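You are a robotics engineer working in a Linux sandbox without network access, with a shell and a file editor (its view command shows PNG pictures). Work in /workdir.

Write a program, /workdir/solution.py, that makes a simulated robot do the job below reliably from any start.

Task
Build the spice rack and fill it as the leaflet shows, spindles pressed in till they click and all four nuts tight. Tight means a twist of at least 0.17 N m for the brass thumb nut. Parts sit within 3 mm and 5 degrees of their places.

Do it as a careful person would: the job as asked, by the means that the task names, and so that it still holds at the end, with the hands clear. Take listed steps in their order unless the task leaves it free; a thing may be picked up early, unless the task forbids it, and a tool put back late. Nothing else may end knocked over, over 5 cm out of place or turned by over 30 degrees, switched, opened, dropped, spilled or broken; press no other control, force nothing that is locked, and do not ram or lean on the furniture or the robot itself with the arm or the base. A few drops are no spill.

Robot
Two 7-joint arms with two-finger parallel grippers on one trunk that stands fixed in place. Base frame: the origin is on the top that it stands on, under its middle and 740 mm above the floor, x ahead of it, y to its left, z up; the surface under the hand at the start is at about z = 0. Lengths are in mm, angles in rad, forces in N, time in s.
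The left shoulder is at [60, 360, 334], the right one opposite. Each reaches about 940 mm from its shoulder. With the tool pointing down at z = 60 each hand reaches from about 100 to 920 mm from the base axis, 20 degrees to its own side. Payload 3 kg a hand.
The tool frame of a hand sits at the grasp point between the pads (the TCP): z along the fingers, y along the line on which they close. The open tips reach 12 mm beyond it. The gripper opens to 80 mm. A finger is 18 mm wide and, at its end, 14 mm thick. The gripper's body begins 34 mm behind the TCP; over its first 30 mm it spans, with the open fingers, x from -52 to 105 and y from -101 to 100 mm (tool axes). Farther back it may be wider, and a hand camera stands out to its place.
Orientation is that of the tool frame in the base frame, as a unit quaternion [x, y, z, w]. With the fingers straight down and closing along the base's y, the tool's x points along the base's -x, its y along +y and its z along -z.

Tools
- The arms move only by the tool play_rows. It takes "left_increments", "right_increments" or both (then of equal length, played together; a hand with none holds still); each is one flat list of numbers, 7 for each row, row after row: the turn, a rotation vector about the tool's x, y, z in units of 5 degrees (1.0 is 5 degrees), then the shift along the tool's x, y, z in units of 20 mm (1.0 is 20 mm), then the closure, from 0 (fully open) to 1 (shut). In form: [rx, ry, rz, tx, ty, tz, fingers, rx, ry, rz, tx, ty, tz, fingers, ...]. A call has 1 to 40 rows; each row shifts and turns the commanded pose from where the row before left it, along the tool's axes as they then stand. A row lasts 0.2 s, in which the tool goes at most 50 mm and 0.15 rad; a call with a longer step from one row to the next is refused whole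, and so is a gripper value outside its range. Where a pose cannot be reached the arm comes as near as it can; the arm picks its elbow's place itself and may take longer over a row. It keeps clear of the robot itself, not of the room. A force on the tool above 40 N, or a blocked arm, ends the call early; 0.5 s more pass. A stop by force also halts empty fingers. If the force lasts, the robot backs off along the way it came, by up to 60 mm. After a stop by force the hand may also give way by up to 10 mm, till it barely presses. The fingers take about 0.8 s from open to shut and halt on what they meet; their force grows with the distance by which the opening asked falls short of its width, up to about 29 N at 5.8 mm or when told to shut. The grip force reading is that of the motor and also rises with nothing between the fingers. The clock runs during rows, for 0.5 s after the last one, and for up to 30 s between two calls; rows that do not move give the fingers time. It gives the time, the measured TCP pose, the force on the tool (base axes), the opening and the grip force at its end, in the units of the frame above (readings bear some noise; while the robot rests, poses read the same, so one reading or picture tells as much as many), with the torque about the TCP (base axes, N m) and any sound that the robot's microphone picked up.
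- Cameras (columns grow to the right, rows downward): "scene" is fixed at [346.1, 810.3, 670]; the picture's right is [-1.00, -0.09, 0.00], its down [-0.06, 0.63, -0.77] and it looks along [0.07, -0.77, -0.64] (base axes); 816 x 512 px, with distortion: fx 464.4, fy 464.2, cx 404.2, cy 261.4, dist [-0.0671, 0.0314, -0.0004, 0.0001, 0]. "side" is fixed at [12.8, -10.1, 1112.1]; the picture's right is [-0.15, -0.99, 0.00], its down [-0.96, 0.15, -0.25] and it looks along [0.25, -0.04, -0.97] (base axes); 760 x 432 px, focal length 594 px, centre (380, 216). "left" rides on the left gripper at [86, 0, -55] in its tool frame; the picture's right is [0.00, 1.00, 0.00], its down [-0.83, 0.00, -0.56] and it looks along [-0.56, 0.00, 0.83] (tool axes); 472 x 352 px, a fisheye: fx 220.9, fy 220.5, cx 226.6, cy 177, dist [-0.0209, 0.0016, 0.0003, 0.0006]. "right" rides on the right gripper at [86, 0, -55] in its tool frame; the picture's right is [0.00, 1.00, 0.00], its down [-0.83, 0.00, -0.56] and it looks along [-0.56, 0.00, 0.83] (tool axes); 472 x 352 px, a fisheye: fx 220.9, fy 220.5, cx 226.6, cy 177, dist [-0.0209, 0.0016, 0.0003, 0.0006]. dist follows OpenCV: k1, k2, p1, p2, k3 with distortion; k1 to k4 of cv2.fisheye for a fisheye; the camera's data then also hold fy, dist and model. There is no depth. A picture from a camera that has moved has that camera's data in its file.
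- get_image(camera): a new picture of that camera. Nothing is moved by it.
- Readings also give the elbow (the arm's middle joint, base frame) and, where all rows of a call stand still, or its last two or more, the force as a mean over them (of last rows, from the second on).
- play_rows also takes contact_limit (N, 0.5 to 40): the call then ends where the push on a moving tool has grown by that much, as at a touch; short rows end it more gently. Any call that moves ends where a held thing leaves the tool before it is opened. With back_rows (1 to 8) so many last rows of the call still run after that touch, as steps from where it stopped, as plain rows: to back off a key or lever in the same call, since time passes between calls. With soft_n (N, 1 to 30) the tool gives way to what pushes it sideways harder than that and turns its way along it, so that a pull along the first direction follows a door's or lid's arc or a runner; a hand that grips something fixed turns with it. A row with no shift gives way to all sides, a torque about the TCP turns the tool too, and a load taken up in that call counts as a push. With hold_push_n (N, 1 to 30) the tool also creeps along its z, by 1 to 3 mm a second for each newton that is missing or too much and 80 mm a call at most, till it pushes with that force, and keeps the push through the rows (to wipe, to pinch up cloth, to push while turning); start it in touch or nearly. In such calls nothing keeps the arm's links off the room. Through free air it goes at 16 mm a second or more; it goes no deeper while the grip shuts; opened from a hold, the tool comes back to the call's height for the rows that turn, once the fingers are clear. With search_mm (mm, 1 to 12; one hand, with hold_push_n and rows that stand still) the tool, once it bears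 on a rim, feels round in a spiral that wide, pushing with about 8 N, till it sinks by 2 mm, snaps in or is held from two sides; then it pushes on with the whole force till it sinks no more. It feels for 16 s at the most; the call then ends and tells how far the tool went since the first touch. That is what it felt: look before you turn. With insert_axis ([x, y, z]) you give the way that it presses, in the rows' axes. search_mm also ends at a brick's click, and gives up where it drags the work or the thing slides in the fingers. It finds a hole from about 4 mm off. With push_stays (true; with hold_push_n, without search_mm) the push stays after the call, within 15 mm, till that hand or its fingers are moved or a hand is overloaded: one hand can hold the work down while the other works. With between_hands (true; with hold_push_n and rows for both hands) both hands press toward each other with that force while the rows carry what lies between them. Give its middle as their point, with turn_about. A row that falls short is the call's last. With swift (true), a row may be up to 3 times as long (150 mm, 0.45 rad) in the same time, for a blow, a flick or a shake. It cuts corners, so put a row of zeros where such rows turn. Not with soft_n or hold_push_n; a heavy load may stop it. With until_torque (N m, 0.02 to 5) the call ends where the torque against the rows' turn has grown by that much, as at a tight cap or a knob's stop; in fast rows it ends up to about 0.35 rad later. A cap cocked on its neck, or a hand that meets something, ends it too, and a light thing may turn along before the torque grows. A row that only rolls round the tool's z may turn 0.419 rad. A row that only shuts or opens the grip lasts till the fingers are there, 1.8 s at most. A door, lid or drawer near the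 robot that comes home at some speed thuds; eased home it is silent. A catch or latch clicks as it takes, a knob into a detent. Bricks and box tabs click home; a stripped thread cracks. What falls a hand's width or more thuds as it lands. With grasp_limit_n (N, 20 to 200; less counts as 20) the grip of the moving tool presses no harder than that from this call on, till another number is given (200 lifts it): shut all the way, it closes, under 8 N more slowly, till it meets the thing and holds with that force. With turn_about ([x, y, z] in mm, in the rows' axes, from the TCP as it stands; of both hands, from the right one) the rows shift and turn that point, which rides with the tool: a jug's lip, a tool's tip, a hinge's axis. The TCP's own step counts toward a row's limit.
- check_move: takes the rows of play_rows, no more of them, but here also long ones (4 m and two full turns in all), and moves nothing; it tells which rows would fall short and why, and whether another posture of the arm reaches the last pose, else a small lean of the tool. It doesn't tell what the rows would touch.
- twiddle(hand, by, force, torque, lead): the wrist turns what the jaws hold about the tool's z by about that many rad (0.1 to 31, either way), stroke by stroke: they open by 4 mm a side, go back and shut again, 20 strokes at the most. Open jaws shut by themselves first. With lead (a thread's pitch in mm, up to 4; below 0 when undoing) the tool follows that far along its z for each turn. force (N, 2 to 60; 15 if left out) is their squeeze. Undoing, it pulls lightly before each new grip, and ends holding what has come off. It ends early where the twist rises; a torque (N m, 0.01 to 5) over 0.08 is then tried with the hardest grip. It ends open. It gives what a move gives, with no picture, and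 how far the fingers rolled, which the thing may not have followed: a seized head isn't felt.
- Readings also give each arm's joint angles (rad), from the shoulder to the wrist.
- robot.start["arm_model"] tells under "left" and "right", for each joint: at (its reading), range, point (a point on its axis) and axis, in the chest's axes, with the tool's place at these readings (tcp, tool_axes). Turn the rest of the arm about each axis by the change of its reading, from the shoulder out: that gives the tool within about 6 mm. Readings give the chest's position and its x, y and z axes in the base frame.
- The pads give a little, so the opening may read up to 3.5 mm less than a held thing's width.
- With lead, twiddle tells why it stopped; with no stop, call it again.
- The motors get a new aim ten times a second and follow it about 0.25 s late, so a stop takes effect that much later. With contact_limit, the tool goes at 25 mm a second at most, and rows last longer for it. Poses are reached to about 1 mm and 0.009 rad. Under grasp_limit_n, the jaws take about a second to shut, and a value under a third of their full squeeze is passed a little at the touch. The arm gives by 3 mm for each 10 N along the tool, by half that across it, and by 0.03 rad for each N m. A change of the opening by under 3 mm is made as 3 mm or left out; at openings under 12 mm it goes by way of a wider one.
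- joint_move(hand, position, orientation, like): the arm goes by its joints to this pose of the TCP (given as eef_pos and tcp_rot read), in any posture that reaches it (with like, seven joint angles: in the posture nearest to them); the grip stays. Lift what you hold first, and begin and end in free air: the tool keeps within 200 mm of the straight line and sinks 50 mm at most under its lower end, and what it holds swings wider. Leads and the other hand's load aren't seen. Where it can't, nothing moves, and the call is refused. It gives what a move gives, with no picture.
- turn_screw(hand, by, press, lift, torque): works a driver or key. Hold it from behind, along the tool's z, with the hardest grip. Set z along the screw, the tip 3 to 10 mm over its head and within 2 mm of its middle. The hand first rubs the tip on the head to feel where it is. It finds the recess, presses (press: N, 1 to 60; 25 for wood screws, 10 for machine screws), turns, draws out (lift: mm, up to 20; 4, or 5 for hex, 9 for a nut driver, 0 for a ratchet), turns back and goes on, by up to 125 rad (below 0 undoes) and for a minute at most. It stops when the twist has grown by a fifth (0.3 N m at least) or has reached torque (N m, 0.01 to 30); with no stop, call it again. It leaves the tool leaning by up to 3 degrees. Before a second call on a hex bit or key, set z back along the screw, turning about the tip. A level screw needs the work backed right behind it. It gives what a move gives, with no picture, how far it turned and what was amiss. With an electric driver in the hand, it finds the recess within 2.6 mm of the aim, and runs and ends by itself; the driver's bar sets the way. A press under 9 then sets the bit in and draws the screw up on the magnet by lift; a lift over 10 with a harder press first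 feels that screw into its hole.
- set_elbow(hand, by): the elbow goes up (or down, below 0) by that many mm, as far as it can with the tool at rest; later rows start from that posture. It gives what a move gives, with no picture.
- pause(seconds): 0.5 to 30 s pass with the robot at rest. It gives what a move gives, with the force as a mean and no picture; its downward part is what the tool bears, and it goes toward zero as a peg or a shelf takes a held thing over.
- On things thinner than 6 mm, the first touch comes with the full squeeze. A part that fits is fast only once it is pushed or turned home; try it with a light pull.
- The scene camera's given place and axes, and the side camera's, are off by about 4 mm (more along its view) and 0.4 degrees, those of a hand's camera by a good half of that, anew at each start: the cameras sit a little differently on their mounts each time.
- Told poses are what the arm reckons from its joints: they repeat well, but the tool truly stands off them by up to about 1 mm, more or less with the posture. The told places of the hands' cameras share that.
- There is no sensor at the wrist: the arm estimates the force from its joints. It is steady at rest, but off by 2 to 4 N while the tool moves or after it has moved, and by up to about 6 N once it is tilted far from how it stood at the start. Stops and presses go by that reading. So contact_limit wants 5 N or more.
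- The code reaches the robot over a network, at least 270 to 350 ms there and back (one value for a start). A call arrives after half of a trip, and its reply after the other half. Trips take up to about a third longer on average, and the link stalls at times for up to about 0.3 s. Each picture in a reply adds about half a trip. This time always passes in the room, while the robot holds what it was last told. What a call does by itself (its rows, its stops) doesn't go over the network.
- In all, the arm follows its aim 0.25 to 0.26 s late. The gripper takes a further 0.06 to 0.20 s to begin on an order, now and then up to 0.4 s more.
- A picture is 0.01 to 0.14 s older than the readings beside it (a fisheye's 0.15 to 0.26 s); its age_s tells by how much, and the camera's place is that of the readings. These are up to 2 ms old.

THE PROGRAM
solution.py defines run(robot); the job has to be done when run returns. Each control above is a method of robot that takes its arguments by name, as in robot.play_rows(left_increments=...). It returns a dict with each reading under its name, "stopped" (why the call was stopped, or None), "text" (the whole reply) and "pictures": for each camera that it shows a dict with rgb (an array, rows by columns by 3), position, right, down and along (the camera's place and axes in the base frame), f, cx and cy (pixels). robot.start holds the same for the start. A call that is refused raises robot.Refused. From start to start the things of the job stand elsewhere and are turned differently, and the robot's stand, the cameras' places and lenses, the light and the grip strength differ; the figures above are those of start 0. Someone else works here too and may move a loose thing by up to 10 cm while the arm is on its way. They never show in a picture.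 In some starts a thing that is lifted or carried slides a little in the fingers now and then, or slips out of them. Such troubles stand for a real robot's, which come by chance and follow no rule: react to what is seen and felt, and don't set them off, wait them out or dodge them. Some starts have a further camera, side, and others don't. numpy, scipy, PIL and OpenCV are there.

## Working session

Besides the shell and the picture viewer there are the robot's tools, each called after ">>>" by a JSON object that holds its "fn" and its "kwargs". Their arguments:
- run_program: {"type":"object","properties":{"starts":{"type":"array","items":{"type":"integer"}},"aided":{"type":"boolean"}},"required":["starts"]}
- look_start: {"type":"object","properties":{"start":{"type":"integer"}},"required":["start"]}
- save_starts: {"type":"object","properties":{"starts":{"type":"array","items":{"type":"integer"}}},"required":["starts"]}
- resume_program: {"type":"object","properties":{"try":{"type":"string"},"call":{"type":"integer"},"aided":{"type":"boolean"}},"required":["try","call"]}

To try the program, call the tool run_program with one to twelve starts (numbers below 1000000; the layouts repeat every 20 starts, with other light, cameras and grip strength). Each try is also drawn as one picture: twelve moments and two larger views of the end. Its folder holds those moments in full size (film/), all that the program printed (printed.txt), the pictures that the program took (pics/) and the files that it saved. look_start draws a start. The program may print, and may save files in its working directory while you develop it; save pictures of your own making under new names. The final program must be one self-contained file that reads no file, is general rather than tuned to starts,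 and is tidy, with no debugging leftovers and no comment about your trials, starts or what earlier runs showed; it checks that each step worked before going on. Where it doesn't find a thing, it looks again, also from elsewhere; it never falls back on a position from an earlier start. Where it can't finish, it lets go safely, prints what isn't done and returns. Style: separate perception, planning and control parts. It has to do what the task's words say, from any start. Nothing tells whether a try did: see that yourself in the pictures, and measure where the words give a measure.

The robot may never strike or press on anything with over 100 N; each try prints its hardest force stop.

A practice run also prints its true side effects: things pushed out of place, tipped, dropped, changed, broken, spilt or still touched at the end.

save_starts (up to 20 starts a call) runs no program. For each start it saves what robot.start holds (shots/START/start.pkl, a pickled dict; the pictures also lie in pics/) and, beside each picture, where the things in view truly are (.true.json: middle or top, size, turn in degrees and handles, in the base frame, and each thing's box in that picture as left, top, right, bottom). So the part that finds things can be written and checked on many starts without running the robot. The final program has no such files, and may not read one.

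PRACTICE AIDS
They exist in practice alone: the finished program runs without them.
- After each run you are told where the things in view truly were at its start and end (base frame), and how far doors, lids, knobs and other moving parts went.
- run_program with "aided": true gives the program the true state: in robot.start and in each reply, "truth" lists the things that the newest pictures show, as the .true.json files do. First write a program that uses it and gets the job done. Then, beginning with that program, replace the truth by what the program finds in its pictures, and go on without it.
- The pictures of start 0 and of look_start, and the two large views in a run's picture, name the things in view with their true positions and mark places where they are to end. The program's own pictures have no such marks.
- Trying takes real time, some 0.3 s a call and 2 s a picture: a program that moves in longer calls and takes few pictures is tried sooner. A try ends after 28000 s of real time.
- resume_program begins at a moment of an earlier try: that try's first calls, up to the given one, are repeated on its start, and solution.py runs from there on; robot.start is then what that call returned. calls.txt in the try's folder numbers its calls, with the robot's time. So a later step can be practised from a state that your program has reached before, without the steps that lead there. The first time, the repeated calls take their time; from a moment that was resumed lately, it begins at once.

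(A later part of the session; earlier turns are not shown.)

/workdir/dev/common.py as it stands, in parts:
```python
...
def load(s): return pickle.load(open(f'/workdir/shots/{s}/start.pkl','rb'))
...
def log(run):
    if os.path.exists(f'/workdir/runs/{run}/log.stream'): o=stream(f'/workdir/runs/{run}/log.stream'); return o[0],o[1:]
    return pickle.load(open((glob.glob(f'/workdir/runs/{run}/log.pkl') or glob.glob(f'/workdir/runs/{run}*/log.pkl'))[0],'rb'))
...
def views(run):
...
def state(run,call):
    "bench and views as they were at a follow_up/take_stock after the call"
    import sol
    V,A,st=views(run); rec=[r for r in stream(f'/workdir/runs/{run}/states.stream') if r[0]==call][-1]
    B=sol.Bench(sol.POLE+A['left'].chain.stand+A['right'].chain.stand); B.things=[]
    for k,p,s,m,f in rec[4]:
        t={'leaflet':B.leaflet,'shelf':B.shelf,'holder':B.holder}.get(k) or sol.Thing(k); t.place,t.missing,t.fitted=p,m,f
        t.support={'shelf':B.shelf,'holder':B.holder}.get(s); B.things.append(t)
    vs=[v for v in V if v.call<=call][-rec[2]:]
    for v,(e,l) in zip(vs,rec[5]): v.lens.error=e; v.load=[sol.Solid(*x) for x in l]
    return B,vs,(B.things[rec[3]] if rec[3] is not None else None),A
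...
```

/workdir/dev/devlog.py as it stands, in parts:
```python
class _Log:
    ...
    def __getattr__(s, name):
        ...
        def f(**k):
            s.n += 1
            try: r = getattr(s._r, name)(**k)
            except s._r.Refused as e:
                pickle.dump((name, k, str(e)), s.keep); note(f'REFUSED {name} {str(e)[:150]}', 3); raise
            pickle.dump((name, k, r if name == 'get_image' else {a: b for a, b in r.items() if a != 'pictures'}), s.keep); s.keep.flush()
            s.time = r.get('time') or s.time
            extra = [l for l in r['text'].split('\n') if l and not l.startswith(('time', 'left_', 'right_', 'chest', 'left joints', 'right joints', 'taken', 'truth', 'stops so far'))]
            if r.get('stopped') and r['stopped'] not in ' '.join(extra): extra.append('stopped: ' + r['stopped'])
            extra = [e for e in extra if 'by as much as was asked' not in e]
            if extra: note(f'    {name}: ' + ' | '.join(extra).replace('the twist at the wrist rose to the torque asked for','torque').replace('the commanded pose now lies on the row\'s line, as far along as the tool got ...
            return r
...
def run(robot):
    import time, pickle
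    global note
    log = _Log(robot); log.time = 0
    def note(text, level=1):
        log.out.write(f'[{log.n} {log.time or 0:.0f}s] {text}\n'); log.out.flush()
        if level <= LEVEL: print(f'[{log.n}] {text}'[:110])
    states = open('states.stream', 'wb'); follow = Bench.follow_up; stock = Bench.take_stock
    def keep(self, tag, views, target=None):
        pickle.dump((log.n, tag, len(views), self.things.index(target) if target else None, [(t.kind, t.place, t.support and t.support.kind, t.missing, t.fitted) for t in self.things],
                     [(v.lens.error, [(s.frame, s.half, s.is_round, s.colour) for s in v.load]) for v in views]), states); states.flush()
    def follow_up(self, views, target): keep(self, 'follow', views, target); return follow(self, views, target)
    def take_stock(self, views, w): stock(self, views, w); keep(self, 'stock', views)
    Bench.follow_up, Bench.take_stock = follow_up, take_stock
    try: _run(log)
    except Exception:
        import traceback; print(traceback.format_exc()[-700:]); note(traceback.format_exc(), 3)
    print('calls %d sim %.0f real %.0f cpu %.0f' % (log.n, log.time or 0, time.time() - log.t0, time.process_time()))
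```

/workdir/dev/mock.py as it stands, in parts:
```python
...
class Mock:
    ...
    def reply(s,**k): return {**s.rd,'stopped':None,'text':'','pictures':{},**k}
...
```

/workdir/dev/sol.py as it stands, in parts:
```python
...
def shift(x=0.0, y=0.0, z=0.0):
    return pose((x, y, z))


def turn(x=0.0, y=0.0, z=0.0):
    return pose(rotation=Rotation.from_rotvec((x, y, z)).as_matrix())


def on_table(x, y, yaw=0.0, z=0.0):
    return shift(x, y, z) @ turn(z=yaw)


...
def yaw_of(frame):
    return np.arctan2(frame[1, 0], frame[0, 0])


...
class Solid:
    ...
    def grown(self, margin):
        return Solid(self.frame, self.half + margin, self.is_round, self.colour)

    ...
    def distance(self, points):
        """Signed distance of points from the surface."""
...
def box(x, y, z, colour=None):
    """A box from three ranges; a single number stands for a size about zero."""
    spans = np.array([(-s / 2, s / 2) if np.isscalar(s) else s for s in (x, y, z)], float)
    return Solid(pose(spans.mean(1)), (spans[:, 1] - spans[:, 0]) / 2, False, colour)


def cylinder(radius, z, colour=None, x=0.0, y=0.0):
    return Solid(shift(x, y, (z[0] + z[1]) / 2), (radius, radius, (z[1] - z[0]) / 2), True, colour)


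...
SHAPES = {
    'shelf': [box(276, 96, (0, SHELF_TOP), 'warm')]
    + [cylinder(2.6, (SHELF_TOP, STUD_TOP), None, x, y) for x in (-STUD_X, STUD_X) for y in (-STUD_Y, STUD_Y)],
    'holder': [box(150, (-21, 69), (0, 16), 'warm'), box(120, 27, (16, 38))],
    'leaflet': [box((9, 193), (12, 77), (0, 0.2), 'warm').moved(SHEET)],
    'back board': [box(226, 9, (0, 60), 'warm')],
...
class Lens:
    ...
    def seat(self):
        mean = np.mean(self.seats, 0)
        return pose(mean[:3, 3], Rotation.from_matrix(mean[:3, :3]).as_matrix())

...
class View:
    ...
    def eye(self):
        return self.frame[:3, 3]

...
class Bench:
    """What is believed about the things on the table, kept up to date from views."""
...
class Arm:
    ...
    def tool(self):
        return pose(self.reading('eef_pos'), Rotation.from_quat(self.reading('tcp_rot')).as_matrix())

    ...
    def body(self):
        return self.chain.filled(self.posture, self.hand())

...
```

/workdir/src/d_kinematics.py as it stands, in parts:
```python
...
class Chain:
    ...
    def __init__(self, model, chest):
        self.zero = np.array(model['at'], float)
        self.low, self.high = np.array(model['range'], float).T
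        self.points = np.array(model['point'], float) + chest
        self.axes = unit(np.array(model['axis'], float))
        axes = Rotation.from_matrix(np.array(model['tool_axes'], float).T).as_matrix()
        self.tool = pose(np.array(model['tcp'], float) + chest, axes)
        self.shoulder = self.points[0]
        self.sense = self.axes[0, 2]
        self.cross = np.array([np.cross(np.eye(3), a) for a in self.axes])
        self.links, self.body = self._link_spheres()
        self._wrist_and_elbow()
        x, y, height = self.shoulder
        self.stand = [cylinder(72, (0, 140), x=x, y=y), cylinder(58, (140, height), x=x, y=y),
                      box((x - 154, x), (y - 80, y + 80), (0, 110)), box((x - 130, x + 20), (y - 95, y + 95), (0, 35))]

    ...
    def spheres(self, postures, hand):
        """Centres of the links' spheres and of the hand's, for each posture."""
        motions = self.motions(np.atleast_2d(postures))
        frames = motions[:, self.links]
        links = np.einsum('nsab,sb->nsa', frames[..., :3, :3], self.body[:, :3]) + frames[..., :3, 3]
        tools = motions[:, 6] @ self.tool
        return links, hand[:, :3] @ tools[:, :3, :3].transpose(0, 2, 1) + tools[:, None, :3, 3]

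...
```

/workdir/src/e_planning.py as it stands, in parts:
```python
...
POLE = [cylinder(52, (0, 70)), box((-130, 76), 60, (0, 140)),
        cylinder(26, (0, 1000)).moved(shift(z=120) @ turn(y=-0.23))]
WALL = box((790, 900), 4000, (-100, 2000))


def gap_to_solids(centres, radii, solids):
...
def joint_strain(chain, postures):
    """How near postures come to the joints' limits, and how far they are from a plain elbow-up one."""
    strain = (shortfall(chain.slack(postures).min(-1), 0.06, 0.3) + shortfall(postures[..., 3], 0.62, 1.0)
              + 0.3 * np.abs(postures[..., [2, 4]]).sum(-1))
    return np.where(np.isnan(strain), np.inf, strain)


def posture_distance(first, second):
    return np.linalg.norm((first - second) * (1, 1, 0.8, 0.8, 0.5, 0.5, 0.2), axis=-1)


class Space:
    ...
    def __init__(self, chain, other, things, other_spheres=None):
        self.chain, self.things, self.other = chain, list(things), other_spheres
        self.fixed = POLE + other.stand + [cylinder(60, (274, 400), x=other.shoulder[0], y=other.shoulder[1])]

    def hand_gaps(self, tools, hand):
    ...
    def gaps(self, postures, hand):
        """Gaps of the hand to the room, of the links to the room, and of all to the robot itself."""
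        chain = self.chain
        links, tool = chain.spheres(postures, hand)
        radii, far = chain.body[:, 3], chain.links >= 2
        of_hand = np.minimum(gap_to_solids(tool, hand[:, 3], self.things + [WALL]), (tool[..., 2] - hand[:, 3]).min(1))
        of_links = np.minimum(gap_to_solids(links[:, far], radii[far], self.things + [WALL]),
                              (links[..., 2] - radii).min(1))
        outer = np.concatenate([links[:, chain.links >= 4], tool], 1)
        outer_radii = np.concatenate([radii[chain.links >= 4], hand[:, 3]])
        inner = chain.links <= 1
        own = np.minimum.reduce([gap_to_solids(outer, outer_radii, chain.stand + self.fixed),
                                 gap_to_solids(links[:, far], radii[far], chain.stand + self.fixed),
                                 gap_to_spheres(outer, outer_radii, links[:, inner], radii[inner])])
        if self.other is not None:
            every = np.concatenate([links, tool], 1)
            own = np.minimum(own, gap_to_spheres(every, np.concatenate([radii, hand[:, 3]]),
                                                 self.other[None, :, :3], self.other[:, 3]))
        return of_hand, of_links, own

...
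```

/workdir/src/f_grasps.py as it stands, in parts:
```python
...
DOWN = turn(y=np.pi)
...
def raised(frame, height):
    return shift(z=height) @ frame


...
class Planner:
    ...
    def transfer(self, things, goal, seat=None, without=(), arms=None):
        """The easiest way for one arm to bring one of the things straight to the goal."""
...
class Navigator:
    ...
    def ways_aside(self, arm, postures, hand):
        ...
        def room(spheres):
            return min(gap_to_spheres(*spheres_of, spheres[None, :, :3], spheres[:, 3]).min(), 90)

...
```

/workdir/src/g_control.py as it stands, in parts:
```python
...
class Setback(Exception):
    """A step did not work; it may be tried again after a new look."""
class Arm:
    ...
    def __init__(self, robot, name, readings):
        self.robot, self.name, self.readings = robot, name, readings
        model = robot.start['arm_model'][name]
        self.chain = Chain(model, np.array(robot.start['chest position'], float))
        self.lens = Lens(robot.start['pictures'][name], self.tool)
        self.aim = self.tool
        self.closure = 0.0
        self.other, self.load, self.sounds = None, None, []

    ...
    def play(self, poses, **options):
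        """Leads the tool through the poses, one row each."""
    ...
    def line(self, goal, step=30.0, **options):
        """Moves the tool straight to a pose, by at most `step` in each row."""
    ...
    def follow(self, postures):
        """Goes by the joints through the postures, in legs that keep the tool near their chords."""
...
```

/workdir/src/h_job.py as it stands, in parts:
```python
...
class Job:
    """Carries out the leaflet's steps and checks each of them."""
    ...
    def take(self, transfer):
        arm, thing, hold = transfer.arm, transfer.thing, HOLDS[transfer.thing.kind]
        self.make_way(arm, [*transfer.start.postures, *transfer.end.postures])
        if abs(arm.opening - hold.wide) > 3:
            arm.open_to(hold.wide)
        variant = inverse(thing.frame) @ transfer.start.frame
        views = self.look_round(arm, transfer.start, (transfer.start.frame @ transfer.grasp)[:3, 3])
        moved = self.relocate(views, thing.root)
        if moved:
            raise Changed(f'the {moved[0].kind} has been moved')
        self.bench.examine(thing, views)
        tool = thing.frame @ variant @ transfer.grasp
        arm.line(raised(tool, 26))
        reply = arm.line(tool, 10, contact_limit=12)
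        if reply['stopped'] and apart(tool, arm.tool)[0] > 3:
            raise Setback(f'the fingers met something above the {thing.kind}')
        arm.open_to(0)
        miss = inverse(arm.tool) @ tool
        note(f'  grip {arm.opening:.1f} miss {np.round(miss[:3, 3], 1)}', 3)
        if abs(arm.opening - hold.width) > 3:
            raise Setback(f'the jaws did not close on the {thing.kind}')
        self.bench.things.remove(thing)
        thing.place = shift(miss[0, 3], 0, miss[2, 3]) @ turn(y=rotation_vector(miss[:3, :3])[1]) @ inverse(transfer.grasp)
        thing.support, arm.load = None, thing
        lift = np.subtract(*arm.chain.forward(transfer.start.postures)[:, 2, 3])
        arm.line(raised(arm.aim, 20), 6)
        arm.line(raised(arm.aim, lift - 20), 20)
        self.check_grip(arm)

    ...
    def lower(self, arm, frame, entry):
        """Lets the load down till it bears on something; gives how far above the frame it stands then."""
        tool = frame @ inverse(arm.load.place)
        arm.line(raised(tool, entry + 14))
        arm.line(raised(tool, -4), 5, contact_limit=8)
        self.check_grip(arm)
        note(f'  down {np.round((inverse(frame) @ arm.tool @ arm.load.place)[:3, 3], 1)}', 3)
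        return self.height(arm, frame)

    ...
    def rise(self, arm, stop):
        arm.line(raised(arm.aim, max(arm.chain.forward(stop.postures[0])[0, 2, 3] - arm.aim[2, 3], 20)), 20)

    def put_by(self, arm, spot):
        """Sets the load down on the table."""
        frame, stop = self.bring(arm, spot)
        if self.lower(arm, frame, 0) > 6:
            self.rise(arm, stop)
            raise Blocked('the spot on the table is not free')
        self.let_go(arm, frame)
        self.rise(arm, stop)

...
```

```bash
cd /workdir/dev; cat > q3.py <<'E'
from common import *
import sol
from sol import *
V,A,st=views('020_start25'); st,it=log('020_start25')
for c in (469,471,483):
    r=it[c-1][2]; A['left'].readings.update(r)
    a,b=A['left'].body(),A['right'].body()
    D=np.linalg.norm(a[:,None,:3]-b[None,:,:3],axis=-1)-a[:,None,3]-b[None,:,3]
    i,j=np.unravel_index(D.argmin(),D.shape); print(c,round(D.min(),1),i,np.round(a[i]),j,np.round(b[j]),r['left_eef_pos'],r['right_joint angles'], A['left'].chain.links)
    for s in A['right'].chain.stand: print('  ',np.round((s.distance(a[:,:3])-a[:,3]).min(),1),end='')
    print(np.round(A['left'].tool[:3,:3],2))
print(it[469][1])
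E
python3 q3.py
```

```text
469 152.0 80 [ 295. -185.  322.   46.] 2 [  59. -288.  334.   60.] [294.8, -184.7, 191.7] [0.016, -0.452, -0.01, 1.752, -0.005, 1.597, -0.799] [0 0 0 1 1 1 1 2 2 2 3 3 3 4 4 4 4 4 5 5]
   194.8   181.0   239.3   256.2[[ 0.72  0.69  0.  ]
 [ 0.69 -0.72  0.  ]
 [ 0.    0.   -1.  ]]
471 59.6 80 [ 223. -387.  324.   46.] 1 [  60. -360.  334.   60.] [213.4, -378.1, 194.9] [0.016, -0.452, -0.01, 1.754, -0.005, 1.597, -0.799] [0 0 0 1 1 1 1 2 2 2 3 3 3 4 4 4 4 4 5 5]
   78.5   49.6   154.1   190.2[[ 0.94  0.32 -0.07]
 [ 0.32 -0.94  0.07]
 [-0.05 -0.09 -0.99]]
483 60.2 80 [ 224. -387.  323.   46.] 1 [  60. -360.  334.   60.] [213.8, -378.1, 195.2] [0.016, -0.452, -0.01, 1.754, -0.005, 1.597, -0.799] [0 0 0 1 1 1 1 2 2 2 3 3 3 4 4 4 4 4 5 5]
   78.8   50.1   154.5   190.4[[ 0.94  0.32 -0.07]
 [ 0.33 -0.94  0.07]
 [-0.05 -0.09 -0.99]]
{'hand': 'left', 'position': [194.78263674419952, -394.03258593026897, 193.0024335935237], 'like': [1.3356434120215843, 0.9754546993709935, 0.08174008094062964, 0.9001392042800722, -8.692888641014367e-05, 1.3669265197141471, -1.4920447422992837], 'orientation': [0.9894810619429363, 0.13165730393984756, -0.03640406286465364, -0.04762695226986514]}
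```

```bash
cd /workdir; python3 - <<'E'
def sub(f,a,b,n=1):
    s=open(f).read(); assert s.count(a)>=1,(f,a); open(f,'w').write(s.replace(a,b) if n==0 else s.replace(a,b,n))
f='src/e_planning.py'
sub(f,'''        self.fixed = POLE + other.stand + [cylinder(60, (274, 400), x=other.shoulder[0], y=other.shoulder[1])]
''','''        column = other.stand + [cylinder(60, (274, 400), x=other.shoulder[0], y=other.shoulder[1])]
        self.fixed = POLE + [solid.grown(BETWEEN_ARMS - 5) for solid in column]
''')
sub(f,"self.other[None, :, :3], self.other[:, 3]))","self.other[None, :, :3], self.other[:, 3] + BETWEEN_ARMS))")
sub(f,"WALL = box((790, 900), 4000, (-100, 2000))\n","WALL = box((790, 900), 4000, (-100, 2000))\nBETWEEN_ARMS = 52.0\n")
sub(f,'''              + 0.3 * np.abs(postures[..., [2, 4]]).sum(-1))
''','''              + 0.3 * np.abs(postures[..., [2, 4]]).sum(-1))
    for failed in chain.failed:
        strain = strain + 1.5 * np.exp(-(posture_distance(postures, failed) / 0.45) ** 2)
''')
sub(f,'"""How near postures come to the joints\' limits, and how far they are from a plain elbow-up one."""','"""How near postures are to the joints\' limits or to one that failed, and how far from a plain elbow-up one."""')
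sub('src/d_kinematics.py',"        self.shoulder = self.points[0]\n","        self.shoulder, self.failed = self.points[0], []\n")
f='src/g_control.py'
sub(f,'''                    self.aim = self.tool
                    raise Setback(f'the {self.name} arm was stopped on its way: {reply["stopped"]}')''','''                    self.aim = self.tool
                    self.chain.failed.append(postures[-1])
                    raise Setback(f'the {self.name} arm was stopped on its way: {reply["stopped"] or "out of reach"}')''')
f='src/h_job.py'
sub(f,'''        arm.line(raised(tool, -4), 5, contact_limit=8)
''','''        way = np.concatenate([np.arange(entry + 9, 7, -5), np.arange(6, -4.5, -2)])
        arm.play([raised(tool, height) for height in way], contact_limit=8)
''')
sub(f,'''            self.rise(arm, stop)
            raise Setback(f'the {seat.kind} did not go in')''','''            self.rise(arm, stop)
            arm.chain.failed.append(stop.postures[1])
            raise Setback(f'the {seat.kind} did not go in')''')
sub(f,'''            raise Setback(f'the fingers met something''','''            arm.chain.failed.append(transfer.start.postures[1])
            raise Setback(f'the fingers met something''')
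sub('src/f_grasps.py',"spheres[None, :, :3], spheres[:, 3]).min(), 90)","spheres[None, :, :3], spheres[:, 3]).min(), 130)")
f='dev/devlog.py'
sub(f,"            s.time = r.get('time') or s.time\n","            s.time = r.get('time') or s.time\n            if name == 'get_image': s.truth = r.get('truth') or []\n")
sub(f,"keep(self, 'follow', views, target); return follow(self, views, target)","keep(self, 'follow', views, target); r = follow(self, views, target); target and check(target, target.frame, np.eye(4)); return r")
sub(f,"    Bench.follow_up, Bench.take_stock = follow_up, take_stock\n",'''    Bench.follow_up, Bench.take_stock = follow_up, take_stock
    NAMES = {'rack shelf board': 'shelf', 'gallery spindle': 'spindle', 'brass thumb nut': 'nut', 'paprika jar': 'red jar', 'turmeric jar': 'yellow jar', 'oregano jar': 'green jar', 'pepper jar': 'black jar'}
    def check(thing, frame, axes):
        kind = thing.kind
        if kind == 'holder': kind, frame = 'back board', frame @ shift(z=16)
        T = [t for t in log.truth if NAMES.get(t['name'], t['name']) == kind]
        if T:
            mid = (frame @ shift(z=T[0]['size'][2] / 2))[:3, 3]; t = min(T, key=lambda t: np.linalg.norm(mid - t['centre']))
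            d = (t['yaw'] + 90 * (kind == 'end board') - np.degrees(yaw_of(frame)) + 90) % 180 - 90
            if np.linalg.norm(mid - t['centre']) < 60: note(f'  TRUE {"held " * (axes[2, 2] < 1)}{kind} {np.round((t["centre"] - mid) @ axes[:3, :3], 1)} tilt {t["tilt"]}' + ('' if SHAPES[kind][0].is_round else f' yaw {d:.1f}'), 3)
    measure = Job.measure_load
    def measure_load(self, arm, views):
        check(arm.load, arm.tool @ arm.load.place, on_table(0, 0, np.arctan2(-arm.tool[0, 1], arm.tool[1, 1])) @ DOWN @ turn(z=0) @ np.diag([-1., 1, 1, 1]) @ np.diag([-1., 1, 1, 1]))
        pickle.dump((log.n, 'load', len(views), arm.load.kind, arm.load.place), states)
        return measure(self, arm, views)
    Job.measure_load = measure_load
''')
sub('dev/common.py',"if r[0]==call][-1]","if r[0]==call and r[1]!='load'][-1]")
E
dev/build.sh devlog
```

```text
(no output)
```

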